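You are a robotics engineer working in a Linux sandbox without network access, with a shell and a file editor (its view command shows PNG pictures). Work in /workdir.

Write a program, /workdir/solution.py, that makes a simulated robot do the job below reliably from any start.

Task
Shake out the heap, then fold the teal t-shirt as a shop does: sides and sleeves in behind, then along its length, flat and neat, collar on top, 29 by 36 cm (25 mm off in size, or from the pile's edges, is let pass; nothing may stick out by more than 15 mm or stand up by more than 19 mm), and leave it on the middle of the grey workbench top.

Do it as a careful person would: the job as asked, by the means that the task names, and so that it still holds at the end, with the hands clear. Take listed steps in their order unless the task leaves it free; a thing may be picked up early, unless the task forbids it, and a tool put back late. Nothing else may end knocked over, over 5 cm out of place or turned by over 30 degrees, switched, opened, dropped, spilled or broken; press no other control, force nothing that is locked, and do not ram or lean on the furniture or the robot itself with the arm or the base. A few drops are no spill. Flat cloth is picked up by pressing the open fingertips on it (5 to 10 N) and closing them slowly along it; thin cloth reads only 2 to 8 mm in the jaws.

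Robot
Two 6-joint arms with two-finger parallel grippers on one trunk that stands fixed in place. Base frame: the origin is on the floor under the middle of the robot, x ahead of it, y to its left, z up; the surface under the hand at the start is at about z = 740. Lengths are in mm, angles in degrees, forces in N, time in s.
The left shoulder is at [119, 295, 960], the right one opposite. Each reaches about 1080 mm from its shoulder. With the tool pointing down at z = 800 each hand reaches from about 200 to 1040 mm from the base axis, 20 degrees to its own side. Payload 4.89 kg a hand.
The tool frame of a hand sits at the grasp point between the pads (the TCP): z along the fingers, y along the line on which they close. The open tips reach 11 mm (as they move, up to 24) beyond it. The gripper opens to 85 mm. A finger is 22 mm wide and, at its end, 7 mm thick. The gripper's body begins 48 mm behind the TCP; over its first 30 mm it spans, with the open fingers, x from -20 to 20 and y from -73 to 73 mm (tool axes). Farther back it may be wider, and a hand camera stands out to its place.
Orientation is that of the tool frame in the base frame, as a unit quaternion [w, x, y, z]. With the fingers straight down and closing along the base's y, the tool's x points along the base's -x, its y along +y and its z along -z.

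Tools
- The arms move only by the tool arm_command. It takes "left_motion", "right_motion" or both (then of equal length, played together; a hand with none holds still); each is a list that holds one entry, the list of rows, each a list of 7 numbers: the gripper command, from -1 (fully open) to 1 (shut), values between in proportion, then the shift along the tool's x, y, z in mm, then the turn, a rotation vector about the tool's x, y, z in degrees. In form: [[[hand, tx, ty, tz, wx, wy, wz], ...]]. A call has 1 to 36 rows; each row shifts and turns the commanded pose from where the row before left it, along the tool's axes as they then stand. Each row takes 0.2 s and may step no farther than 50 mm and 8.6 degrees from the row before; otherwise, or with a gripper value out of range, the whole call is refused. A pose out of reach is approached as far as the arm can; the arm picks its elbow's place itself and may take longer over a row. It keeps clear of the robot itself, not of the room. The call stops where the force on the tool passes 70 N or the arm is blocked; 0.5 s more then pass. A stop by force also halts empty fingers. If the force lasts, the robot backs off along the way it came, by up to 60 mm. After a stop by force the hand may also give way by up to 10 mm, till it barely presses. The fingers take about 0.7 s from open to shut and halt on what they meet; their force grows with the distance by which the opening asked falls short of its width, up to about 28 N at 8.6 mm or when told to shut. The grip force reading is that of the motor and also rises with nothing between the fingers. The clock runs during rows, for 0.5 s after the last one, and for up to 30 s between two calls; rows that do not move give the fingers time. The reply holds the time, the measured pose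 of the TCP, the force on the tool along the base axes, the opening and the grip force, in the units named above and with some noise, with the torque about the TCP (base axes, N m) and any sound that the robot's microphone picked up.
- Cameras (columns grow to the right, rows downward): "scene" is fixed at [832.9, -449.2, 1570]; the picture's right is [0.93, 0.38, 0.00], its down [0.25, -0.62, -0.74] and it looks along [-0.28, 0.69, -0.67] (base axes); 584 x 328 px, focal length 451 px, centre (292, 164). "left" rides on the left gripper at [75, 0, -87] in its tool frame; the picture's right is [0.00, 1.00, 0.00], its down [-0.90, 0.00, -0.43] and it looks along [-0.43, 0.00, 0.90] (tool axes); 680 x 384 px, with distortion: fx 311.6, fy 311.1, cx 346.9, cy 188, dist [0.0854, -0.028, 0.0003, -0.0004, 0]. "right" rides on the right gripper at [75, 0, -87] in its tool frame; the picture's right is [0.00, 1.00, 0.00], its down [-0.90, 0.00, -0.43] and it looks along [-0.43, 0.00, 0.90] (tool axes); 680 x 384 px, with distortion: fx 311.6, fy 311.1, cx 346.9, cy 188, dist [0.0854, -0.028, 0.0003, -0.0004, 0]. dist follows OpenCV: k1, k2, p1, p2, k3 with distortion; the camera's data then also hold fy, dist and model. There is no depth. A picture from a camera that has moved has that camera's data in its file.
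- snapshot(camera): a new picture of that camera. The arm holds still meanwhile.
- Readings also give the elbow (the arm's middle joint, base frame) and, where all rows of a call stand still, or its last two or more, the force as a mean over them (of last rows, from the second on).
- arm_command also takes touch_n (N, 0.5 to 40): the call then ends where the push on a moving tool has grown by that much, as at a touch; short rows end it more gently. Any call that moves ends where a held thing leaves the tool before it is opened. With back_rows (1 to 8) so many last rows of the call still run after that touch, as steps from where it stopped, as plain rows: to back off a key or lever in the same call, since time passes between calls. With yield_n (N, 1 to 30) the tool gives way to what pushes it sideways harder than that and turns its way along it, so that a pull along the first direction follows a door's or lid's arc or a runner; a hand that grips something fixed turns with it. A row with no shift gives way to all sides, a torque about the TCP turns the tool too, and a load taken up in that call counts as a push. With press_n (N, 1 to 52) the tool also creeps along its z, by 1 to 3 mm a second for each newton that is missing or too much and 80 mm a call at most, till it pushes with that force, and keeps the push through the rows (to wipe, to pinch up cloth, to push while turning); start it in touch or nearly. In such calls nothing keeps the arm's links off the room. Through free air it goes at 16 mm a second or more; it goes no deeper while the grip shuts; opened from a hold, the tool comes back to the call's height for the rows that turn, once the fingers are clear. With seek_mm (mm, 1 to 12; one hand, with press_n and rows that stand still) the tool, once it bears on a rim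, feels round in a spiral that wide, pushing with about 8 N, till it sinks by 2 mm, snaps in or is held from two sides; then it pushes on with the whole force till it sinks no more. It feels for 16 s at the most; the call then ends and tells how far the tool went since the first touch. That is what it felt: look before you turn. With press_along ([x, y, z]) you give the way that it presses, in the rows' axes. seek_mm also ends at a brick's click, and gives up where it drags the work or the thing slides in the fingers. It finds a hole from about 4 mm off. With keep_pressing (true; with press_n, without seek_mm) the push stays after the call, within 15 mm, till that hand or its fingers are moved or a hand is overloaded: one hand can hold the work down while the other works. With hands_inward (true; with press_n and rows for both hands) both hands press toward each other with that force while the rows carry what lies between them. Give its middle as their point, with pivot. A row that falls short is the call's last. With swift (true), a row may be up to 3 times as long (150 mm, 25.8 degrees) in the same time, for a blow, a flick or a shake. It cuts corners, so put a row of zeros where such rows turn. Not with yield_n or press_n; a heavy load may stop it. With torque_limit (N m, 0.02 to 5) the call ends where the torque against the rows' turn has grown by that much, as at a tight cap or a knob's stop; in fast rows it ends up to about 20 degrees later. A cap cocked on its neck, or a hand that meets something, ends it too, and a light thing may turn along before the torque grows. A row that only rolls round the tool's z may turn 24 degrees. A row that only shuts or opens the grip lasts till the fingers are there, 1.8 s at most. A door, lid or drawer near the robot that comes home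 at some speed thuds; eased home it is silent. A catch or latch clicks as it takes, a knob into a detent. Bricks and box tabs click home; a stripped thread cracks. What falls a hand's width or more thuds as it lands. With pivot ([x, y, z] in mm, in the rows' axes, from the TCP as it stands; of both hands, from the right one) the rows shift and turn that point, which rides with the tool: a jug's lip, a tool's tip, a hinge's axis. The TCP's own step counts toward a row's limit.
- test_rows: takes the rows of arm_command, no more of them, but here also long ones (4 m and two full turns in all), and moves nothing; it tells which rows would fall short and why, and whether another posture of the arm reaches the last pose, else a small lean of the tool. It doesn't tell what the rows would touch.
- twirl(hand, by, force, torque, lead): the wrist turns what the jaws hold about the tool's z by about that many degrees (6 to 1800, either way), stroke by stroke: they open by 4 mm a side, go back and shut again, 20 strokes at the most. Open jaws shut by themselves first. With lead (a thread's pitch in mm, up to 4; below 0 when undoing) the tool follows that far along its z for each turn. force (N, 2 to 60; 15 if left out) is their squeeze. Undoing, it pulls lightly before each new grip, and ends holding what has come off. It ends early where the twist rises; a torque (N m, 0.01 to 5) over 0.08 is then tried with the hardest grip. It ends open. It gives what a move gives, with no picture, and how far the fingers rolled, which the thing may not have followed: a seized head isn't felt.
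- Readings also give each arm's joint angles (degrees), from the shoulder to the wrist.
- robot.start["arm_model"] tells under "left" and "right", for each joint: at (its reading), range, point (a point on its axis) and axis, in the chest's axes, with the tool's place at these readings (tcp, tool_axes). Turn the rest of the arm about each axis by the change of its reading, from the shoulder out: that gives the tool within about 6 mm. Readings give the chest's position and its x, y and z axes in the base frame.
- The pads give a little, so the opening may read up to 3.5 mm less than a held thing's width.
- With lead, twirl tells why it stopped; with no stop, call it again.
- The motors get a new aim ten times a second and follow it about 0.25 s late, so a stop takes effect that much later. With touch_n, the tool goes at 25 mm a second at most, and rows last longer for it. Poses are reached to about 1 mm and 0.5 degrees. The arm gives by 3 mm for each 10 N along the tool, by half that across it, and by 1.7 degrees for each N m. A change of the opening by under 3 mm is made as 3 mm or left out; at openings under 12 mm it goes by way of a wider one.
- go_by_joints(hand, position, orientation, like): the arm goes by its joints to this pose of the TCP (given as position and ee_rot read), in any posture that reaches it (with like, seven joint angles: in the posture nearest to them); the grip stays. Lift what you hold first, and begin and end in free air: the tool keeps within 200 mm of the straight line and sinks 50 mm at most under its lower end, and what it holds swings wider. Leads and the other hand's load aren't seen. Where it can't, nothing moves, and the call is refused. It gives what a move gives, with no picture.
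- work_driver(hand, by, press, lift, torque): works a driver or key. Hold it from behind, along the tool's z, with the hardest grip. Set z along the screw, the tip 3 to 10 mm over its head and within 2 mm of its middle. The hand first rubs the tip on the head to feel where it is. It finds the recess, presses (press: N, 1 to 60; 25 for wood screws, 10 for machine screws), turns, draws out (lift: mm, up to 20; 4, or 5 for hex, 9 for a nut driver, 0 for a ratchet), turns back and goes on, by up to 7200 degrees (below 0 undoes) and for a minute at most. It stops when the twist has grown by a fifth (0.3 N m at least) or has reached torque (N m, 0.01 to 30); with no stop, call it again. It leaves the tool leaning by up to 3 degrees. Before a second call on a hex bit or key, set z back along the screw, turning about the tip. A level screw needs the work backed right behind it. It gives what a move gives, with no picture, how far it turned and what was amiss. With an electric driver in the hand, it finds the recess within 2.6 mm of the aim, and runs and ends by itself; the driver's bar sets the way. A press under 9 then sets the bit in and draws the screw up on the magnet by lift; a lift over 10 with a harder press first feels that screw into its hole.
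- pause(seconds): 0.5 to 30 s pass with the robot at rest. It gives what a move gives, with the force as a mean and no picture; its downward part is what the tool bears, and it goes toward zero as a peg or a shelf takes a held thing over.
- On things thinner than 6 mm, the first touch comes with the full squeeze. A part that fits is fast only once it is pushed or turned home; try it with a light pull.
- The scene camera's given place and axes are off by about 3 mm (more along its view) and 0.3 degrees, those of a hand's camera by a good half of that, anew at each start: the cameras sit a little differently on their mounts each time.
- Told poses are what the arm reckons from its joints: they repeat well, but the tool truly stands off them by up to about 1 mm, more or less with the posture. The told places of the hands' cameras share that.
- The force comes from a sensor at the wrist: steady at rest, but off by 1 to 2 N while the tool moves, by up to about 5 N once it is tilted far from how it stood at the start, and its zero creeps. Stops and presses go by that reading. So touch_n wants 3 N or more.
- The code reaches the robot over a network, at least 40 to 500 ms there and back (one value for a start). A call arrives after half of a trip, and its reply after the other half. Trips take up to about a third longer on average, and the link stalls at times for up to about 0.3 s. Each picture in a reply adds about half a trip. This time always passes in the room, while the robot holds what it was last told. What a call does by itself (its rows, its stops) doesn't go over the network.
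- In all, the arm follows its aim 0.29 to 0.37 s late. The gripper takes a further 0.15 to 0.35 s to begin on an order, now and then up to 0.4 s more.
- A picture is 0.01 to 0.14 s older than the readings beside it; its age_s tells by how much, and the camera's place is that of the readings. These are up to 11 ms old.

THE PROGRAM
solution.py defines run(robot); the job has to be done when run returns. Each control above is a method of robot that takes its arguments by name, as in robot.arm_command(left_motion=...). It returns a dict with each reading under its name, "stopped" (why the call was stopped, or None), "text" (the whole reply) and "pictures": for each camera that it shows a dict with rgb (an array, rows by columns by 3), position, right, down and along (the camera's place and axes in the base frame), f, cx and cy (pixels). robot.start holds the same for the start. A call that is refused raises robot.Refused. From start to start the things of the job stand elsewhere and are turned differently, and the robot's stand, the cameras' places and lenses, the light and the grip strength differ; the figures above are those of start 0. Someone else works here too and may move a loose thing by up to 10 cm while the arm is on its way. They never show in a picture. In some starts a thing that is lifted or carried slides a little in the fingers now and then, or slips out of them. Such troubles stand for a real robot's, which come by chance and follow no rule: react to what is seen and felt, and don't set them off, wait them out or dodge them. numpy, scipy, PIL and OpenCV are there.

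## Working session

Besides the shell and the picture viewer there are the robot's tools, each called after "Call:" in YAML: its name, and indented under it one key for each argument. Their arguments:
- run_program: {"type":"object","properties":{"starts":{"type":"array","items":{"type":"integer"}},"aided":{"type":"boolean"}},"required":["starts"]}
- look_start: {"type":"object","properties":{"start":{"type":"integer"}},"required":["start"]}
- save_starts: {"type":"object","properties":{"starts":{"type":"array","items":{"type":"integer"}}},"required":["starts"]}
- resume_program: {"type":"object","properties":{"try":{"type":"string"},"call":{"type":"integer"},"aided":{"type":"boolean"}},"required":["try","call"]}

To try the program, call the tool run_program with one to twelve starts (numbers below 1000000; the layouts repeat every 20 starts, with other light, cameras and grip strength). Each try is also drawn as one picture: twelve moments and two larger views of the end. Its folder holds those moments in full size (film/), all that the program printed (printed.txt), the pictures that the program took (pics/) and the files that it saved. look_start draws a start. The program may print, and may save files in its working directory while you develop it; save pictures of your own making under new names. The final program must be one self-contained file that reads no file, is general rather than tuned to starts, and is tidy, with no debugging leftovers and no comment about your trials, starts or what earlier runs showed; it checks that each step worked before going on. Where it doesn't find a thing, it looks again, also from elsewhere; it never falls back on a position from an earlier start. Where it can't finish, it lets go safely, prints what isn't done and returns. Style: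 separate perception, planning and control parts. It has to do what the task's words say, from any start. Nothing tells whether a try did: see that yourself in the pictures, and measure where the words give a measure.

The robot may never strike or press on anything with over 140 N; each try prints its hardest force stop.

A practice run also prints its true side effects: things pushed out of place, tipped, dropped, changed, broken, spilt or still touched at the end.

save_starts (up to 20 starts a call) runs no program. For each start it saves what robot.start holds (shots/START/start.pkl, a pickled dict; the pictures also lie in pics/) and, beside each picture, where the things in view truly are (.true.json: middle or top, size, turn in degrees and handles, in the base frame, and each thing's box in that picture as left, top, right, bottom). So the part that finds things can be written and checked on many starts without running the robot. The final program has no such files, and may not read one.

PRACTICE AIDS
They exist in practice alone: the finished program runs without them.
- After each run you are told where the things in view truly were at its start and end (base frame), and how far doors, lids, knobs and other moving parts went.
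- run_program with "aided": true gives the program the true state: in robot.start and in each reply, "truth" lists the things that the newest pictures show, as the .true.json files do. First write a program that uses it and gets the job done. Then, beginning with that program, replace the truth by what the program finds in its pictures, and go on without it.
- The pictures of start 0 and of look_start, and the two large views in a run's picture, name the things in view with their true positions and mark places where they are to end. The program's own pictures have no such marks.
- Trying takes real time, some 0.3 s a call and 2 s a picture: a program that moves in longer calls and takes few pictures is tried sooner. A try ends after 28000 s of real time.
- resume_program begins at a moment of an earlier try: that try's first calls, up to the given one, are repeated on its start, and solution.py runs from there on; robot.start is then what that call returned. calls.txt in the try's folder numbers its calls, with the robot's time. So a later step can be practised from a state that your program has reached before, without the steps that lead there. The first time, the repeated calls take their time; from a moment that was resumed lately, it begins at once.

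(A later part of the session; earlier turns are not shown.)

```bash
cd /workdir/dev; cat parts/k_poses.py parts/l_plan.py parts/m_control.py
```

```text
# =============================================================================
# Planning: poses that the arms can reach
# =============================================================================

class OutOfReach(Exception):
    pass


def raised(pose, height):
    return pose + vec(0, 0, height, 0, 0, 0)


def air_pose(arm, point, yaw, lean=(0.0, 0.0), most=110):
    """A pose at this point that leans as asked, or outwards or inwards from that as the reach demands."""
    outwards = unit(np.asarray(point[:2]) - arm.base[:2])
    for extra in [*range(0, most + 1, 4), *range(-4, -61, -4)]:
        pose = vec(*point, *(outwards * extra + lean), yaw)
        if arm.reaches(pose, 16):
            return pose
    return None


def air_poses(arms, points, yaws, least=0.0):
    """Poses for the hands at these points, all drawn towards the robot by the same step until they are in reach."""
    shift = vec(0, 0, 0)
    for _ in range(80):
        poses = {hand: air_pose(arms[hand], point + shift, yaws[hand], least * unit((point - arms[hand].base)[:2]))
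                 for hand, point in points.items()}
        stuck = [hand for hand, pose in poses.items() if pose is None]
        if not stuck:
            return poses
        arm = arms[stuck[0]]
        home = arm.base + vec(450, -arm.side * 100, 200) - points[stuck[0]] - shift
        shift += 10 * unit(home * (1, 1 if len(points) == 1 else 0.2, 1))
    raise OutOfReach("no pose within reach")


def arm_balls(arm, pose):
    chain, share = arm.chain(pose), np.linspace(0, 1, 8)[:, None]
    return np.vstack([np.column_stack([a + (b - a) * share, np.full(8, radius)])
                      for a, b, radius in zip(chain[:-1], chain[1:], (105, 105, 52, 45, 45, 48, 35))])


def gap_between(left, right):
    return float(np.min(spatial.distance.cdist(left[:, :3], right[:, :3]) - left[:, 3:] - right[:, 3]))


def clearance(arms, poses):
    """The smallest gap between the two arms at these poses."""
    return gap_between(*(arm_balls(arms[hand], poses[hand]) for hand in HANDS))


def route(arms, start, goal):
    """Waypoints from these poses to those on which the arms keep apart: together, in turn, or by a step back."""
    def least_gap(stops):
        legs = zip([start, *stops], stops)
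        return min(clearance(arms, {hand: a[hand] + (b[hand] - a[hand]) * t for hand in HANDS})
                   for a, b in legs for t in (0.15, 0.3, 0.45, 0.6, 0.8))

    back = {**start, **air_poses(arms, {"right": start["right"][:3] + vec(-30, -260, 70)}, {"right": start["right"][5]})}
    options = [[goal], [{**start, "right": goal["right"]}, goal], [{**start, "left": goal["left"]}, goal],
               [back, {**back, "left": goal["left"]}, goal]]
    return max(options, key=lambda stops: min(least_gap(stops), 40))


def carry_poses(arms, start, tips):
    """Poses that take the shut fingertips of both hands through these points, leaning as little as reach and room
    allow; None if there are none."""
    leans = [vec(0, 0)] + [heading(way) * angle for way in range(0, 360, 45) for angle in (10, 20, 30, 42, 55, 70)]
    best = [(0.0, [start])]
    for points in tips:
        choices = []
        for hand in HANDS:
            room = points[hand][2] - min(step[hand][2] for step in tips)
            poses = [tip_pose(points[hand], lean, start[hand][5], SHUT) for lean in leans if norm(lean) < 43 + room / 3]
            choices.append([(pose, arm_balls(arms[hand], pose)) for pose in poses if arms[hand].reaches(pose, 16)])
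        pairs = sorted(((norm(left[3:5]) + norm(right[3:5]) + 4 * max(0.0, 35 - gap_between(left_balls, right_balls)),
                         {"left": left, "right": right})
                        for left, left_balls in choices[0] for right, right_balls in choices[1]), key=lambda p: p[0])
        if not pairs:
            return None
        best = [min(((total + cost + sum(norm((poses[hand] - path[-1][hand])[3:5]) ** 2 for hand in HANDS) / 30,
                      path + [poses]) for total, path in best), key=lambda entry: entry[0])
                for cost, poses in pairs[:40]]
    return min(best, key=lambda entry: entry[0])[1][1:]


def camera_pose(arm, eye, target, yaw):
    """A pose from which the hand's camera looks at the target, from the eye or as near as the arm gets."""
    eye = np.array(eye, float)
    for _ in range(60):
        along = unit(target - eye)
        for twist in (0, -15, 15, -30, 30):
            top = vec(*-heading(yaw + twist), 0)
            top = unit(top - along * (top @ along))
            axes = np.column_stack([top, np.cross(along, top), along]) @ turn([0, CAMERA_PITCH, 0])
            lean, spin = lean_and_yaw(axes)
            pose = vec(*(eye - axes @ CAMERA_AT), *lean, yaw + wrap(spin - yaw))
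            if arm.reaches(pose):
                return pose
        eye += 15 * unit(arm.base + vec(400, -arm.side * 150, 300) - eye)
    raise OutOfReach("no view within reach")


def tip_pose(point, lean, yaw, opening):
    """The pose that puts the lowest part of the fingertips at this point."""
    pose = vec(*point, *lean, yaw)
    axes = tool_axes(pose)
    pose[:3] -= axes[:, 2] * tip_depth(opening)
    pose[2] += 11 * abs(axes[2, 0])
    return pose


def pinch_pose(arm, point, closing, opening, near_yaw, most_skew=90):
    """A pose with both fingertips on the point, closing as nearly along this bearing as the reach allows."""
    options = [(abs(skew) + abs(lean) + abs(yaw - near_yaw) / 10, lean, yaw)
               for skew in range(-most_skew, most_skew + 1, 15) for lean in range(-45, 36, 5)
               for yaw in wrap(closing - 90 + skew, 180) + vec(-180, 0, 180)]
    if norm(point[:2] - arm.base[:2]) < 1060:
        for _, lean, yaw in sorted(options):
            pose = tip_pose(point, heading(yaw) * lean, yaw, opening)
            if arm.reaches(pose) and arm.reaches(raised(pose, 70)):
                return pose
    return None


# =============================================================================
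# Planning: where to take hold of the shirt
# =============================================================================

PILE_WIDTH, PILE_LENGTH = 290.0, 360.0
FOLD_U = PILE_WIDTH / 2 + 3
PINCH_OPENING = 45.0
Spot = namedtuple("Spot", "point closing")
Hold = namedtuple("Hold", "spots side on_line")


def tip_spot(mask, direction):
    point, inwards = tip_towards(mask, unit(direction))
    return Spot(point, inwards + 90)


def end_spot(layout, place, u, v, way, within=22.0):
    """A spot just inside the shirt's top edge (way 1) or hem (way -1), if the edge is where it should be."""
    off = layout.edge_along(place.at(u, v), way * place.up, within)
    return None if off is None else Spot(place.at(u, v + way * (off - 20)), place.angle + 90)


def top_spots(layout, side):
    """Spots at the collar end of one side, as (cost, spot, on the fold line)."""
    place, matched, spots = layout.top, layout.matched, []
    sure = matched["shoulder", side] + matched["neck", side] + 0.5 * matched["cuff", side]
    for cost, u in ((0.0, FOLD_U), (1.5, NECK_SIDE[0] + 15)):
        spot = end_spot(layout, place, side * u, shoulder_height(u), 1)
        if spot and sure > 0.6:
            spots.append((cost + max(0.0, 2 - sure), spot, u == FOLD_U))
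    tip = tip_spot(layout.mask, side * layout.whole.axes[0] + 0.8 * layout.whole.up)
    u, v = layout.whole.own(tip.point)
    if v > 400 and side * u > 60:
        spots.append((5 - matched["cuff", side], tip, False))
    return spots


def hem_spots(layout, side):
    """Spots at the hem of one side, as (cost, spot, on the fold line)."""
    place, matched, spots = layout.bottom, layout.matched, []
    spot = end_spot(layout, place, side * FOLD_U, 0, -1)
    if spot and matched["hem", side] > 0.6 and matched["side", side] > 0.5:
        spots.append((2 - matched["hem", side] - matched["side", side], spot, True))
    tip = tip_spot(layout.mask, 0.7 * side * layout.whole.axes[0] - layout.whole.up)
    u, v = layout.whole.own(tip.point)
    if v < 220 and side * u > 0:
        spots.append((1.2 + norm(vec(side * u, v) - HEM_CORNER) / 150, tip, False))
    return spots


def pinch_poses(arms, bench, spots, opening=PINCH_OPENING, near_yaw=70, most_skew=45):
    """The poses for pinching these spots and what they cost in lean; None if a hand cannot get there."""
    for twist in (0, -90, 90):
        poses = {hand: pinch_pose(arms[hand], vec(*spot.point, bench.top), spot.closing, opening,
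                                  near_yaw + twist * arms[hand].side, most_skew) for hand, spot in spots.items()}
        if any(pose is None for pose in poses.values()):
            return None
        if len(poses) < 2 or all(clearance(arms, {hand: raised(pose, height) for hand, pose in poses.items()}) > 18
                                 for height in (0, 70)):
            return poses
    return None


def is_new(spots, tried):
    return not any(all(norm(spot.point - old[hand].point) < 25 for hand, spot in spots.items() if hand in old)
                   for old in tried if old.keys() == spots.keys())


def choose_side_hold(layout, arms, tried):
    """The best hold along a side of the shirt, one hand at each end; None if there is none within reach."""
    options = []
    for side in (1, -1):
        for (top_cost, top, top_on), (hem_cost, hem, hem_on) in product(top_spots(layout, side), hem_spots(layout, side)):
            for left, right in ((top, hem), (hem, top)):
                spots = {"left": left, "right": right}
                poses = is_new(spots, tried) and pinch_poses(arms, layout.bench, spots)
                swing = abs(wrap(bearing(left.point - right.point) - 90))
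                if poses and swing < 125:
                    lean = max(norm(pose[3:5]) for pose in poses.values())
                    cost = top_cost + hem_cost + lean / 40 + swing / 120 + 0.2 * (left is top)
                    options.append((cost, Hold(spots, side, top_on and hem_on)))
    return min(options, key=lambda option: option[0])[1] if options else None


def overhangs(layout, hold):
    """How far the shirt will reach beyond the right hand and down from the line between the hands, and whether
    its narrow part will hang on the robot's side."""
    right, left = (layout.whole.own(hold.spots[hand].point) for hand in ("right", "left"))
    along = unit(right - left)
    across = (WHOLE.points - right) @ left_of(along)
    flap_near = hold.side * layout.whole.axes[0] @ left_of(hold.spots["left"].point - hold.spots["right"].point) > 0
    return min(110.0, float(np.max((WHOLE.points - right) @ along))), float(np.abs(across).max()), bool(flap_near)


def choose_tips(layout, arms, tried):
    """Two neighbouring tips of a half-spread shirt for the two hands; None if it has none within reach."""
    hull = to_base(cv2.convexHull(cv2.findNonZero(layout.mask.astype(np.uint8)))[:, 0])
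    gaps = spatial.distance.cdist(hull, hull)
    ends = hull[list(np.unravel_index(np.argmax(gaps), gaps.shape))]
    aside = (hull - ends[0]) @ left_of(unit(ends[1] - ends[0]))
    if np.abs(aside).max() < 170:
        return None
    third = tip_spot(layout.mask, left_of(unit(ends[1] - ends[0])) * np.sign(aside[np.argmax(np.abs(aside))]))
    for end, other in sorted((ends, ends[::-1]), key=lambda pair: pair[0][1]):
        tip = tip_spot(layout.mask, end - other)
        for spots in ({"left": third, "right": tip}, {"left": tip, "right": third}):
            if (norm(tip.point - third.point) > 280 and is_new(spots, tried)
                    and pinch_poses(arms, layout.bench, spots, most_skew=90)):
                return spots
    return None


def choose_tip(layout, arms, attempt):
    """A tip that sticks far out of the heap and that the left hand reaches; another one at each attempt."""
    cloth = GRID[layout.mask]
    middle = cloth.mean(0)
    first = bearing(cloth[np.argmax(np.linalg.norm(cloth - middle, axis=1))] - middle)
    for step in range(attempt, attempt + 12):
        spots = {"left": tip_spot(layout.mask & layout.bench.area(12), heading(first + 137 * step))}
        if pinch_poses(arms, layout.bench, spots, most_skew=90):
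            return spots
    raise OutOfReach("the shirt lies out of reach")


def folded_side(layout):
    """The side (1 or -1) that is folded in on its line while the other lies flat and the print shows; else None."""
    for side in (1, -1):
        edge = layout.side_edge(side, PILE_WIDTH / 2)
        if (layout.known and layout.print_area > 2500 and layout.side_is_flat(-side) and len(edge) > 11
                and np.abs(np.polyval(np.polyfit(*edge.T, 1), [0, 640]) - PILE_WIDTH / 2).max() < 25):
            return side
    return None


# =============================================================================
# Control: moving the hands and taking pictures
# =============================================================================

class Rig:
    """The robot as the job uses it: poses in the base frame in, readings out."""

    def __init__(self, robot):
        self.robot = robot
        self.readings = robot.start
        chest = np.array(robot.start["chest position"], float)
        self.arms = {hand: Arm(hand, robot.start["arm_model"][hand], chest) for hand in HANDS}
        self.jaws = {hand: min(OPEN, self.width(hand)) for hand in HANDS}
        self.gains = {}

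    def width(self, hand):
        return self.readings[hand + "_width"]

    def force(self, hand):
        return np.array(self.readings[hand + "_wrist_force"], float)

    def pose(self, hand):
        w, x, y, z = self.readings[hand + "_ee_rot"]
        lean, yaw = lean_and_yaw(Rotation.from_quat([x, y, z, w]).as_matrix())
        pose = vec(*self.readings[hand + "_position"], *lean, yaw)
        roll = self.arms[hand].side * self.readings[hand + "_joint angles"][6]
        pose[5] += 360 * round((roll - self.arms[hand].links(pose)[2]) / 360)
        return pose

    def view(self, camera):
        picture = self.robot.snapshot(camera=camera)["pictures"][camera]
        return View(picture, robot_balls(self.arms, self.readings), self.gains.get(camera, 1.0))

    def move(self, *legs, **options):
        """Play legs in turn. A leg maps hands to a pose, or to a pose and a jaw opening;
        "speed" (mm a row) or "rows" set its pace, "ease" spreads the jaws' move over it."""
        hands = [hand for hand in HANDS if any(hand in leg for leg in legs)]
        now = {hand: np.append(self.pose(hand), self.jaws[hand]) for hand in hands}
        tracks = {hand: [] for hand in hands}
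        swift = any(leg.get("speed", 45) > 48 for leg in legs)
        for leg in legs:
            goal = {hand: np.append(leg.get(hand, []), now[hand][len(leg.get(hand, [])):]) for hand in hands}
            count = leg.get("rows", 1)
            for hand in hands:
                change = goal[hand] - now[hand]
                count = max(count, int(np.ceil(norm(change[:3]) / leg.get("speed", 45))),
                            int(np.ceil(np.hypot(norm(change[3:5]), change[5]) / (20 if swift else 6.6))))
            for hand in hands:
                for step in range(1, count + 1):
                    state = now[hand] + (goal[hand] - now[hand]) * step / count
                    state[6] = state[6] if leg.get("ease") else goal[hand][6]
                    tracks[hand].append(state)
            now = goal
        return self.play(tracks, **({"swift": True} if swift else {}), **options)

    def play(self, tracks, **options):
        """Run equally long tracks of states (pose and jaw opening); tells why they stopped early, if so."""
        length = len(next(iter(tracks.values())))
        for first in range(0, length, 36):
            motions = {}
            for hand, track in tracks.items():
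                last, rows = self.pose(hand), []
                for state in track[first:first + 36]:
                    axes = tool_axes(last)
                    spin = Rotation.from_matrix(axes.T @ tool_axes(state)).as_rotvec(degrees=True)
                    rows.append([float(np.clip(1 - 2 * state[6] / OPEN, -1, 1)),
                                 *(axes.T @ (state[:3] - last[:3])).tolist(), *spin.tolist()])
                    last = state
                motions[hand + "_motion"] = [rows]
                self.jaws[hand] = float(last[6])
            self.readings = self.robot.arm_command(**motions, **options)
            if self.readings["stopped"]:
                return self.readings["stopped"]
        return None
```

```bash
cd /workdir/dev; cat e3.py; cat t8.py fake.py load.py fitshow.py mont.py
```

```text
from devlog import log
import os,re
START=int(re.findall(r'\d+',os.getcwd())[-1]) if 'start' in os.getcwd() else 0
class Slipped(Exception): pass
class Job:
    def __init__(s,robot):
        s.robot=robot; s.rig=Rig(robot); s.arms=s.rig.arms; s.npinch=START
    def survey(s):
        rig=s.rig; balls=robot_balls(rig.arms,rig.readings)
        guess=(rig.pose('left')[:2]+rig.pose('right')[:2])/2+vec(150,0)
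        views=[]
        for cam,p in s.robot.start['pictures'].items():
            rig.gains[cam]=View(p,balls).grey_gains(guess,740); views.append(View(p,balls,rig.gains[cam]))
        c=GRID[PlanView(views,780).cloth()].mean(0)
        rig.move({**{h:camera_pose(rig.arms[h],vec(c[0]-110,c[1]+dy,1400),vec(c[0]+20,c[1]+dy,740),180) for h,dy in(('left',250),('right',-230))},'speed':130})
        views=[rig.view(cam) for cam in('left','right','scene')]
        plan=PlanView(views,740); s.bench=b=find_bench(plan,c); b.things=find_things(views,b)
        pickle.dump((b.near,b.far,b.right,b.left,b.top,b.things,rig.gains),open('bench.pkl','wb'))
        log('bench',np.round([b.near,b.far,b.right,b.left]),b.free_from())
        return Layout(PlanView(views,750),b)
    def look(s):
        rig,b=s.rig,s.bench; y=(b.free_from()+b.left)/2
        rig.move({**{h:camera_pose(rig.arms[h],vec(b.near+230,y+dy,1400),vec(b.near+340,y+dy,740),180) for h,dy in(('left',180),('right',-230))},'speed':140})
        l=Layout(PlanView([rig.view(cam) for cam in(*HANDS,'scene')],b.top+5),b)
        log('LOOK share %.2f score %.0f rival %.0f angle %.0f print %.0f'%(l.share,l.score,l.rival,l.placement.angle,l.print),' '.join('%s %.1f/%.1f'%(k,l.matched[k,-1],l.matched[k,1]) for k in PATTERN))
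        return l
    def yaws(s): return {h:float(np.clip(s.rig.pose(h)[5],-70,100)) for h in HANDS}
    def holding(s,hands):
        lost=[h for h in hands if s.rig.width(h)<1.5]
        if lost: raise Slipped(str(lost))
    def pinch(s,spots,opening=45,other={},skew=90,near_yaw=None,above=4):
        rig,b=s.rig,s.bench
        poses={h:pinch_pose(s.arms[h],vec(*p.point,b.top),p.closing,opening,70 if near_yaw is None else near_yaw,skew) for h,p in spots.items()}
        if any(p is None for p in poses.values()): raise Slipped('unreachable pinch')
        s.npinch+=1; scheme=s.npinch%2
        log('pinch scheme',scheme,{h:p.round().tolist() for h,p in poses.items()})
        rig.move({**{h:[*raised(p,70),opening] for h,p in poses.items()},**other,'speed':140},{**{h:raised(p,above+12) for h,p in poses.items()},'speed':60},{h:raised(p,above) for h,p in poses.items()})
        for _ in range(3):
            if all(rig.force(h)[2]>2.5 for h in poses): break
            rig.move({**{h:raised(rig.pose(h),-0.5) for h in poses},'rows':2},press_n=7)
        rise=tip_depth(0)-tip_depth(opening); P={h:rig.pose(h) for h in poses}
        legs=[{**{h:raised(P[h],-0.4) for h in P},'rows':2}]
        if scheme: legs.append({**{h:[*raised(P[h],rise*0.7),22] for h in P},'rows':2,'ease':True})
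        legs+=[{**{h:[*raised(P[h],rise),0] for h in P},'rows':4}]
        rig.move(*legs,press_n=7)
        s.holding(poses)
    def release(s,hands,opening=40):
        rig=s.rig; P={h:rig.pose(h) for h in hands}
        rig.move({**{h:[*raised(p,3),opening] for h,p in P.items()},'rows':4},{**{h:raised(p,40) for h,p in P.items()},'rows':2},{**{h:[*air_poses(s.arms,{h:p[:3]+vec(0,0,130)},{h:p[5]},norm(p[3:5]))[h],OPEN] for h,p in P.items()},'rows':2})
    def line(s,x,z,ys,yaws,least=0):
        return air_poses(s.arms,{h:vec(x,ys[h],z) for h in HANDS},yaws,least)
    def lift(s,hands,h=60):
        return {**{k:raised(s.rig.pose(k),h) for k in hands},'speed':60}
    def shake_out(s,spot):
        rig,b=s.rig,s.bench; R=s.arms['right']
        one=lambda p,yaw,least=0:air_poses(s.arms,{'left':p},{'left':yaw},least)['left']
        s.pinch({'left':spot},other=air_poses(s.arms,{'right':vec(450,b.free_from()-250,1150)},{'right':120}),above=6)
        T=vec(max(b.near+170,500),b.free_from()+190)
        here=rig.pose('left'); yaw=float(np.clip(here[5],-90,90))
        top=one(vec(*T,1640),yaw,40); mid=one(vec(*((T+here[:2])/2),1150),(yaw+here[5])/2,10)
        eye=camera_pose(R,vec(T[0]-80,T[1]-450,1180),vec(*T,1000),90)
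        low=raised(top,-220)
        rig.move(s.lift(['left'],50),{'left':mid,'speed':120},{'left':top,'right':eye,'speed':130},*[{'left':p,'speed':140} for p in(low,top,low,top)],{'left':top,'rows':2})
        s.holding(['left'])
        z=lowest_height(rig.view('right'),top[:2]); hand=rig.pose('left')[:3]
        length=900 if z is not None and z<b.top+20 else float(np.clip(hand[2]-z if z is not None else 700,450,900)); log('hang length',length,'z',z)
        start=one(vec(*T,min(b.top+length,hand[2])),yaw,20)
        end=one(vec(T[0],T[1]+min(520,length),max(b.top+100,b.top+length-420)),yaw,10)
        eye=camera_pose(R,vec(T[0]-60,T[1]-120,b.top+400),vec(T[0],T[1]+20,b.top),90)
        rig.move({'left':start,'speed':100},{'left':end,'right':eye,'speed':80})
        plan=PlanView([rig.view('right')],b.top+6)
        s.pinch({'right':tip_spot(plan.cloth()&b.area(),vec(0,-1))},above=5)
        s.spread(length-90)
    def stretch(s,x,z,middle,gap,yaws):
        rig=s.rig
        rig.move(s.lift(HANDS,70),{**s.line(x,z,{'left':middle+gap/2,'right':middle-gap/2},yaws,20),'speed':120})
        s.holding(HANDS)
        for k in range(3):
            P={h:rig.pose(h) for h in HANDS}
            if rig.move({**air_poses(s.arms,{h:p[:3]+vec(0,80*s.arms[h].side,0) for h,p in P.items()},yaws,20),'speed':5},touch_n=4.5): break
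        s.holding(HANDS)
        gap=rig.pose('left')[1]-rig.pose('right')[1]-5; log('taut',gap)
        return gap
    def spread(s,gap):
        rig,b=s.rig,s.bench; yaws=s.yaws(); middle=(b.free_from()+b.left)/2
        gap=s.stretch(480,1420,min(middle,330),gap,yaws)
        ys={'left':middle+gap/2,'right':middle-gap/2}
        hi,lo=s.line(480,1540,ys,yaws,30),s.line(480,1380,ys,yaws,30)
        rig.move(*[{**p,'speed':140} for p in(hi,lo,hi,lo,hi)],{**hi,'rows':1},{**s.line(b.near+480,1480,ys,yaws,30),'speed':145},{**s.line(b.near+480,1300,ys,yaws,20),'speed':145},{**s.line(b.near+250,950,ys,yaws),'speed':145},{**s.line(max(b.near+60,360),b.top+45,ys,yaws),'speed':80})
        s.release(HANDS)
    def farthest(s,y,yaw,most=32):
        for x in range(1100,400,-5):
            if air_pose(s.arms['right'],vec(x,y,s.bench.top+35),yaw,most=most) is not None: return x
    def change_hands(s):
        rig,b=s.rig,s.bench; y=b.free_from()+75; yaws=s.yaws()
        gap=norm(rig.pose('left')[:2]-rig.pose('right')[:2])
        xn=max(b.near+60,400); xf=min(xn+min(gap-40,420),s.farthest(y,0,20))
        ym=min(300,y+200); hi=b.top+520
        at=lambda l,r,yaw:air_poses(s.arms,{'left':vec(*l),'right':vec(*r)},yaw)
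        turned={h:float(np.clip(yaws[h]+60,-60,130)) for h in HANDS}
        rig.move(s.lift(HANDS),{**at((xn+60,ym+200,hi),(xn+160,ym-200,hi),yaws),'speed':130},{**at((xn,ym,hi),(xf-30,ym-40,hi),turned),'speed':130},{**at((xn,y,b.top+45),(xf,y,b.top+45),turned),'speed':100})
        s.release(HANDS)
        l=s.look()
        spots={h:tip_spot(l.mask&(np.linalg.norm(GRID-(x,y),axis=-1)<110),d) for h,x,d in(('right',xn,vec(-0.5,-1)),('left',xf,vec(0.5,-1)))}
        s.pinch(spots)
        return gap
    def turn_over(s,layout,hold):
        rig,b=s.rig,s.bench
        beyond_r,beyond_l,depth=overhangs(layout.placement,hold.collar,hold.hem)
        log('HOLD',hold.swap,hold.exact,layout.placement.own(hold.collar.point).round(),layout.placement.own(hold.hem.point).round(),'face up',layout.face_up,'over',round(beyond_r),round(beyond_l),round(depth))
        s.pinch(dict(zip(HANDS[::1 if hold.swap else -1],(hold.collar,hold.hem))))
        gap=norm(hold.collar.point-hold.hem.point)
        if hold.swap: s.change_hands()
        yaws=s.yaws(); yr=b.free_from()+beyond_r+5
        xf=min(max(b.near+depth+8,255+depth+45),s.farthest(yr,yaws['right']))
        xs=max(255,min(xf-depth-70,b.near-30),b.near-90)
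        z0=b.top+depth+60
        gap=s.stretch(max(xs,400),z0,yr+gap/2,gap-(8 if hold.exact else 50),yaws)
        ys={'right':yr,'left':yr+gap}
        hi,lo=s.line(max(xs,400),z0+130,ys,yaws,10),s.line(max(xs,400),z0-10,ys,yaws,10)
        z1=b.top+min(depth+25,xf-xs-20)
        slack={'right':yr+2,'left':yr+gap-4}
        rig.move(*[{**p,'speed':140} for p in(hi,lo,hi,lo)],{**s.line(xs,z0,ys,yaws),'speed':50},{**s.line(xs,z1,ys,yaws),'speed':80},{**s.line((xs+xf)/2,(z1+b.top+50)/2,ys,yaws),'speed':100},{**s.line(xf-40,b.top+60,ys,yaws),'speed':100},{**s.line(xf,b.top+36,slack,yaws),'speed':25})
        s.holding(HANDS); s.release(HANDS,30)
    def fold_side(s,layout):
        rig,b=s.rig,s.bench; p=layout.placement
        far=np.median([-FOLD_U-(layout.edge_along(p.at(-FOLD_U,v),-p.axes[0],60) or 0) for v in range(60,600,60)])
        uf=far+PILE_WIDTH; log('far edge',[layout.edge_along(p.at(-FOLD_U,v),-p.axes[0],60) for v in range(60,600,60)],'fold at',uf)
        cuff=CUFF_TIP+unit(CUFF_LOW-CUFF_TIP)*45+left_of(unit(CUFF_TIP-CUFF_LOW))*20
        while p.at(*cuff)[0]<b.near+28: cuff=cuff+vec(-4,0)
        own={'right':cuff,'left':vec(HALF_WIDTH-18,22)}
        s.pinch({h:Spot(p.at(*q),p.angle+90) for h,q in own.items()},opening=40)
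        yaws={h:rig.pose(h)[5] for h in HANDS}; legs=[]
        for a in np.radians([25,50,75,100,125,150,170,180]):
            pts={}
            for h,(u,v) in own.items():
                r=u-uf-4
                pts[h]=vec(*p.at(uf+4+r*np.cos(a)*(1 if a<2 else 0.98),v),b.top+30+(8 if h=='right' else 2)*a/np.pi+0.62*r*np.sin(a))
            legs.append({**air_poses(s.arms,pts,yaws),'speed':45})
        rig.move(*legs); s.holding(HANDS); s.release(HANDS,30)
    def fold_length(s,layout,before):
        rig,b=s.rig,s.bench
        keep=np.abs(before.own(layout.points)[:,0])<125
        p=before.refined(layout.points[keep],layout.normals[keep],(12,9))
        edges={k:[layout.edge_along(p.at(k*FOLD_U,v),k*p.axes[0],70) for v in range(30,620,60)] for k in(-1,1)}; log('edges',edges)
        mid=np.median([(a-c)/2 for a,c in zip(edges[1],edges[-1]) if a is not None and c is not None] or [0])
        own={'right':vec(mid+108,shoulder_height(108)-26),'left':vec(mid-108,shoulder_height(108)-26)}
        s.pinch({h:Spot(p.at(*q),p.angle) for h,q in own.items()},opening=48,near_yaw=0,skew=45)
        yaws={h:rig.pose(h)[5] for h in HANDS}; v0=own['left'][1]
        target=vec(b.near+360,b.middle[1]-25); D=float(p.own(target)[1]-106)
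        high=START%2==0; H=290 if high else 125; short=175 if high else 35
        def at(v,z,lean=0):
            P={h:air_pose(s.arms[h],vec(*p.at(q[0],v),b.top+z),yaws[h],p.up*lean) for h,q in own.items()}
            if any(q is None for q in P.values()): P=air_poses(s.arms,{h:vec(*p.at(q[0],v),b.top+z) for h,q in own.items()},yaws)
            log('  at',round(v),z,{h:q.round().tolist() for h,q in P.items()},'clear',round(clearance(s.arms,P)))
            return P
        log('LENGTH high',high,'D',D)
        rig.move({**at(v0-10,70),'speed':40},{**at(v0,130),'speed':40},{**at(v0+D-short,H),'speed':40})
        for cam in('scene','left','right'): view=rig.view(cam); plan=PlanView([view],b.top+6) if cam=='scene' else plan
        sh=s.robot.shirt(); m=plan.cloth()
        q=p.own(GRID[m]); q=q[np.abs(q[:,0]-mid)<110]; seen=np.percentile(q[:,1],0.3) if len(q) else None
        hem=float(np.mean(p.own(np.array(sh['own_corners'])[:2,:2])[:,1])-10) if sh else D
        log('hem seen',seen,'truth',hem)
        end=hem+586-v0
        if high: rig.move({**at(hem+290,H),'speed':45})
        else: rig.move({**at(hem+330,H),'speed':45})
        rig.view('scene')
        rig.move({**at(end+110,130 if high else 105,10),'speed':45},{**at(end+20,62,20),'speed':40},{**at(end,46,25),'speed':20})
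        rig.view('scene')
        s.release(HANDS,35)
    def run(s):
        layout=s.survey(); ready=False; tries=0
        for rnd in range(9):
            try:
                log('ROUND',rnd)
                if ready and layout.known and not layout.face_up and layout.side_is_flat(1): break
                ready=False
                hold=choose_side_hold(layout,s.arms) if layout.known and rnd else None
                tips=choose_tips(layout,s.arms) if hold is None and layout.share>0.36 and rnd else None
                if hold: s.turn_over(layout,hold); ready=hold.exact and layout.face_up
                elif tips: log('TIPS'); s.pinch(tips); s.spread(norm(tips['left'].point-tips['right'].point)-40)
                else: s.shake_out(choose_tip(layout,s.arms,tries)); tries+=1
            except Slipped as e:
                log('SLIPPED',e); tries+=1; b=s.bench
                held=[h for h in HANDS if s.rig.width(h)>1.5 and s.rig.jaws[h]<5]
                if held:
                    s.rig.move({**air_poses(s.arms,{h:vec(b.near+150,np.clip(s.rig.pose(h)[1],b.free_from()+80,b.left-100),b.top+50) for h in held},s.yaws()),'speed':100})
                s.release(HANDS)
            layout=s.look()
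        else: return print('not ready')
        s.fold_side(layout); before=layout.placement
        layout=s.look()
        s.fold_length(layout,before)
        s.look()
import pickle
def run(robot):
    Job(Logged(robot)).run()
"""dry run with synthetic plan views"""
import os,sys,glob,pickle,numpy as np; sys.path.insert(0,'/workdir/dev'); sys.path.insert(0,'/workdir')
from fake import Fake
import solution as S
os.makedirs('/tmp/fk',exist_ok=True); os.chdir('/tmp/fk')
class Plan:
    def __init__(s,mask,face): s.mask=mask; s.seen=np.ones_like(mask); s.face=face
    def cloth(s): return s.mask
def shirt(p,lo=-999,hi=999,top=999):
    half=np.vstack([c for cs in S.PATTERN.values() for c in cs]); full=np.vstack([half,half[::-1]*(-1,1)])
    m=S.filled(np.array([p.at(*q) for q in full])); o=p.own(S.GRID)
    return m&(o[...,0]>lo)&(o[...,0]<hi)&(o[...,1]<top)
S.print_area=lambda plan,m: 1000*getattr(plan,'face',0)
for k in map(int,sys.argv[1:]):
    open('log.txt','w'); print('== start',k)
    f=Fake(k,lambda cam: pickle.load(open(glob.glob('/workdir/runs/005_start%d/s*%s.pkl'%(k,cam))[0],'rb'))['pic'])
    j=S.Job(S.Logged(f)); seq=[]
    def look():
        b=j.bench; y0=b.free_from()
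        if not seq:
            Y1=S.Placement((b.near+363,y0+665),-90); Y2=S.Placement((b.near+300,y0+30),90); X1=S.Placement((b.near+560,b.middle[1]+130),180)
            tri=S.filled(np.array([(b.near+40,y0+60),(b.near+40,y0+780),(b.near+450,y0+500)]))
            swapped=S.filled(np.array([(b.near+40,y0+55),(b.near+40,y0+500),(b.near+480,y0+500),(b.near+480,y0+55)]))
            seq.extend([(tri,0),(shirt(X1,top=505),0),(shirt(Y2,-231,231),0),(swapped,0),(shirt(Y1,-145),1),(shirt(Y1,-145),0),(shirt(Y1,-145,145),0),(shirt(Y1,-145,145),0)]); j.i=0
        j.rig.move({**{h:S.camera_pose(j.arms[h],S.vec(b.near+230,(y0+b.left)/2+dy,1400),S.vec(b.near+340,(y0+b.left)/2+dy,740),180) for h,dy in(('left',180),('right',-230))},'speed':140})
        l=S.Layout(Plan(*seq[min(j.i,len(seq)-1)]),b); j.i+=1; S.log('LOOK',l.known,round(l.score),round(l.rival),round(l.placement.angle)); return l
    j.look=look
    j.run()
    print(''.join(l[:230].rstrip()+'\n' for l in open('log.txt') if not l.startswith('  #')))
"""A kinematic stand-in for the robot: catches crashes and bad rows before a real run."""
import pickle,numpy as np,sys,os,glob
from scipy.spatial.transform import Rotation as Rot
sys.path.insert(0,'/workdir/dev')
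import sol
class Fake:
    class Refused(Exception): pass
    def __init__(s,k,pics):
        s.start=pickle.load(open('/workdir/shots/%d/start.pkl'%k,'rb')); s.r={k:v for k,v in s.start.items() if k!='pictures'}
        s.arms={h:sol.Arm(h,s.start['arm_model'][h],np.array(s.start['chest position'])) for h in sol.HANDS}
        s.pics=pics; s.yaw={h:0 for h in sol.HANDS}
    def arm_command(s,**kw):
        r=dict(s.r); n=0
        for h in sol.HANDS:
            if h+'_motion' not in kw: continue
            rows=kw[h+'_motion'][0]; n=len(rows); assert 1<=n<=36
            p=np.array(r[h+'_position']); q=r[h+'_ee_rot']; R=Rot.from_quat([*q[1:],q[0]]); f=3 if kw.get('swift') else 1
            for i,row in enumerate(rows):
                assert np.linalg.norm(row[1:4])<=50*f and np.linalg.norm(row[4:])<=8.6*f and abs(row[0])<=1,(h,i,row)
                p=p+R.apply(row[1:4]); R=R*Rot.from_rotvec(row[4:],degrees=True)
                l,y=sol.lean_and_yaw(R.as_matrix()); s.yaw[h]+=sol.wrap(y-s.yaw[h]); pose=sol.vec(*p,*l,s.yaw[h])
                if not s.arms[h].reaches(pose,-3): print('UNREACHABLE',h,i,pose.round().tolist(),np.round(np.linalg.norm(s.arms[h].links(pose)[0]-s.arms[h].base)),np.round(s.arms[h].links(pose)[2:],2))
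            q=R.as_quat(); r[h+'_position']=p.tolist(); r[h+'_ee_rot']=[q[3],*q[:3]]; r[h+'_width']=max(4,(1-row[0])*42.5); r[h+'_grasp_force']=30 if row[0]>0.95 else 0
            j=list(r[h+'_joint angles']); j[6]=s.arms[h].side*s.arms[h].links(pose)[2]; r[h+'_joint angles']=j
            r[h+'_wrist_force']=[0,0,7 if 'press_n' in kw else 0]
        r['time']+=n*0.2+0.8; r['stopped']=None; r['text']=''; s.r=r; return r
    def pause(s,seconds): return s.r
    def snapshot(s,camera): return {'pictures':{camera:s.pics(camera)}}
import sys,pickle,glob,time,os; sys.path.insert(0,'/workdir/dev')
from sol import *; from mont import mont
_s=pickle.load(open('/workdir/shots/0/start.pkl','rb'))
ARMS={h:Arm(h,_s['arm_model'][h],np.array(_s['chest position'])) for h in HANDS}
GAINS={}
def gains(run,cam):
    k=(run.split('start')[-1],cam)
    if k not in GAINS:
        f=sorted(glob.glob(run+'/s[0-9]*%s.pkl'%cam))[0]; d=pickle.load(open(f,'rb'))
        GAINS[k]=d['gains'] if d.get('gains') is not None else View(d['pic'],robot_balls(ARMS,d['state'])).grey_gains(vec(700,250),740)
    return GAINS[k]
def load(f):
    d=pickle.load(open(f,'rb')); v=View(d['pic'],robot_balls(ARMS,d['state']),gains(os.path.dirname(f),d['cam'])); v.d=d; v.name=os.path.basename(f)[:-4]
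    sh=[t for t in (d['truth'] or []) if 'shirt' in t['name']]; v.shirt=sh[0] if sh else None
    return v
def groups(run):
    """snapshots with consecutive call numbers"""
    out=[];last=-9
    for f in sorted(glob.glob(run+'/s[0-9]*.pkl')):
        k=int(os.path.basename(f)[1:4])
        if k!=last+1: out.append([])
        out[-1].append(f); last=k
    return out
def picture(pl): return np.ascontiguousarray(np.clip(pl.merge([v.rgb[...,::-1] for v in pl.views]),0,255).astype(np.uint8))
def poly(im,pts,col,closed=True): cv2.polylines(im,[np.round(to_cell(np.array(pts))*8).astype(np.int32)],closed,col,1,cv2.LINE_AA,3)
def dot(im,p,col,r=3,txt=None):
    c=tuple(np.round(to_cell(np.array(p,float))).astype(int).tolist()); cv2.circle(im,c,r,col,-1)
    if txt: cv2.putText(im,txt,(c[0]+4,c[1]-4),0,0.45,col,1)
def truth_marks(im,sh):
    if sh:
        for p,t in zip(sh['own_corners']+[sh['neck']],['A','B','S','T','N']): dot(im,p[:2],(0,0,255),2,t)
"""fitshow.py out cols scale run:groups ... : plan views with the pattern fit and the chosen hold"""
from load import *
def draw_fit(im,p,col):
    full=np.vstack([HALF_OUTLINE,HALF_OUTLINE[::-1]*(-1,1)])
    for a,b in zip(full,np.roll(full,1,0)):
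        if a[1]>p.pattern.high and b[1]>p.pattern.high or a[1]<p.pattern.low and b[1]<p.pattern.low: continue
        a=vec(a[0],np.clip(a[1],p.pattern.low,p.pattern.high)); b=vec(b[0],np.clip(b[1],p.pattern.low,p.pattern.high))
        poly(im,[p.at(*a),p.at(*b)],col,False)
def bench_of(run):
    if not os.path.exists(run+'/bench.pkl'): run=sorted(glob.glob('/workdir/runs/*_start%s/bench.pkl'%run.split('start')[-1]))[-1][:-10]
    d=pickle.load(open(run+'/bench.pkl','rb')); b=Bench(*d[:5]); b.things=d[5]; return b
def one(fs,name):
    vs=[load(f) for f in fs]; vs.sort(key=lambda v:not v.on_hand); pl=PlanView(vs,745); im=picture(pl); b=bench_of(os.path.dirname(fs[0]))
    t=time.time(); l=Layout(pl,b); sh=[v.shirt for v in vs if v.shirt]
    if l.score:
        M=l.matched; hold=choose_side_hold(l,ARMS,[]) if l.known else None
        spots=hold.spots if hold else choose_tips(l,ARMS,[]) if l.share>0.3 else None
        print(name,'sh %.2f'%l.share,'sc %.0f/%.0f ang %.0f'%(l.score,l.rival,l.whole.angle),'pr %.0f'%l.print_area,' '.join('%s %.1f/%.1f'%(k[:4],M[k,-1],M[k,1]) for k in SEAMS),'flat',[k for k in(-1,1) if l.side_is_flat(k)],'folded',folded_side(l),'hold',hold and (hold.side,hold.on_line),'top',sh and sh[-1]['top_z'],'t %.1f'%(time.time()-t))
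        if l.known: draw_fit(im,l.top,(0,255,255)); draw_fit(im,l.bottom,(0,200,255))
        for h,s in (spots or {}).items(): dot(im,s.point,(255,0,255) if hold else (255,128,0),4,h[0].upper())
    truth_marks(im,sh[-1] if sh else None)
    c=np.round(to_cell(vec(b.far,b.left))).astype(int); return np.ascontiguousarray(im[c[1]:c[1]+345,c[0]:c[0]+390])
if __name__=='__main__':
    ims=[];lab=[]
    for a in sys.argv[4:]:
        r,g=a.split(':')
        for run in sorted(glob.glob('/workdir/runs/'+r)):
            G=groups(run)
            if g in'*+': G=[x for x in G if len(x)>=3][g=='+':]
            for k in (range(len(G)) if g in'*+' else map(int,g.split(','))):
                if k>=len(G): continue
                lab.append(run.split('/')[-1].replace('start','')+' '+os.path.basename(G[k][0])[:4]); ims.append(one(G[k],lab[-1]))
    mont(ims,int(sys.argv[2]),sys.argv[1],float(sys.argv[3]),lab)
import cv2,numpy as np,sys
def mont(ims,cols,out,scale=1.0,labels=None):
    ims=[cv2.imread(i) if isinstance(i,str) else i for i in ims]
    ims=[cv2.cvtColor(i,cv2.COLOR_GRAY2BGR) if i.ndim==2 else i for i in ims]
    ims=[cv2.resize(i,None,fx=scale,fy=scale,interpolation=cv2.INTER_AREA if scale<1 else cv2.INTER_CUBIC) if scale!=1 else i.copy() for i in ims]
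    h=max(i.shape[0] for i in ims); w=max(i.shape[1] for i in ims)
    rows=(len(ims)+cols-1)//cols
    M=np.zeros((rows*h,cols*w,3),np.uint8)
    for k,i in enumerate(ims):
        if labels: cv2.putText(i,str(labels[k]),(4,14),cv2.FONT_HERSHEY_SIMPLEX,0.5,(0,255,255),1)
        M[k//cols*h:k//cols*h+i.shape[0],k%cols*w:k%cols*w+i.shape[1]]=i
    cv2.imwrite(out,M)
if __name__=='__main__':
    import os
    mont(sys.argv[4:],int(sys.argv[2]),sys.argv[1],float(sys.argv[3]),[os.path.basename(a)[:-4] for a in sys.argv[4:]])
```

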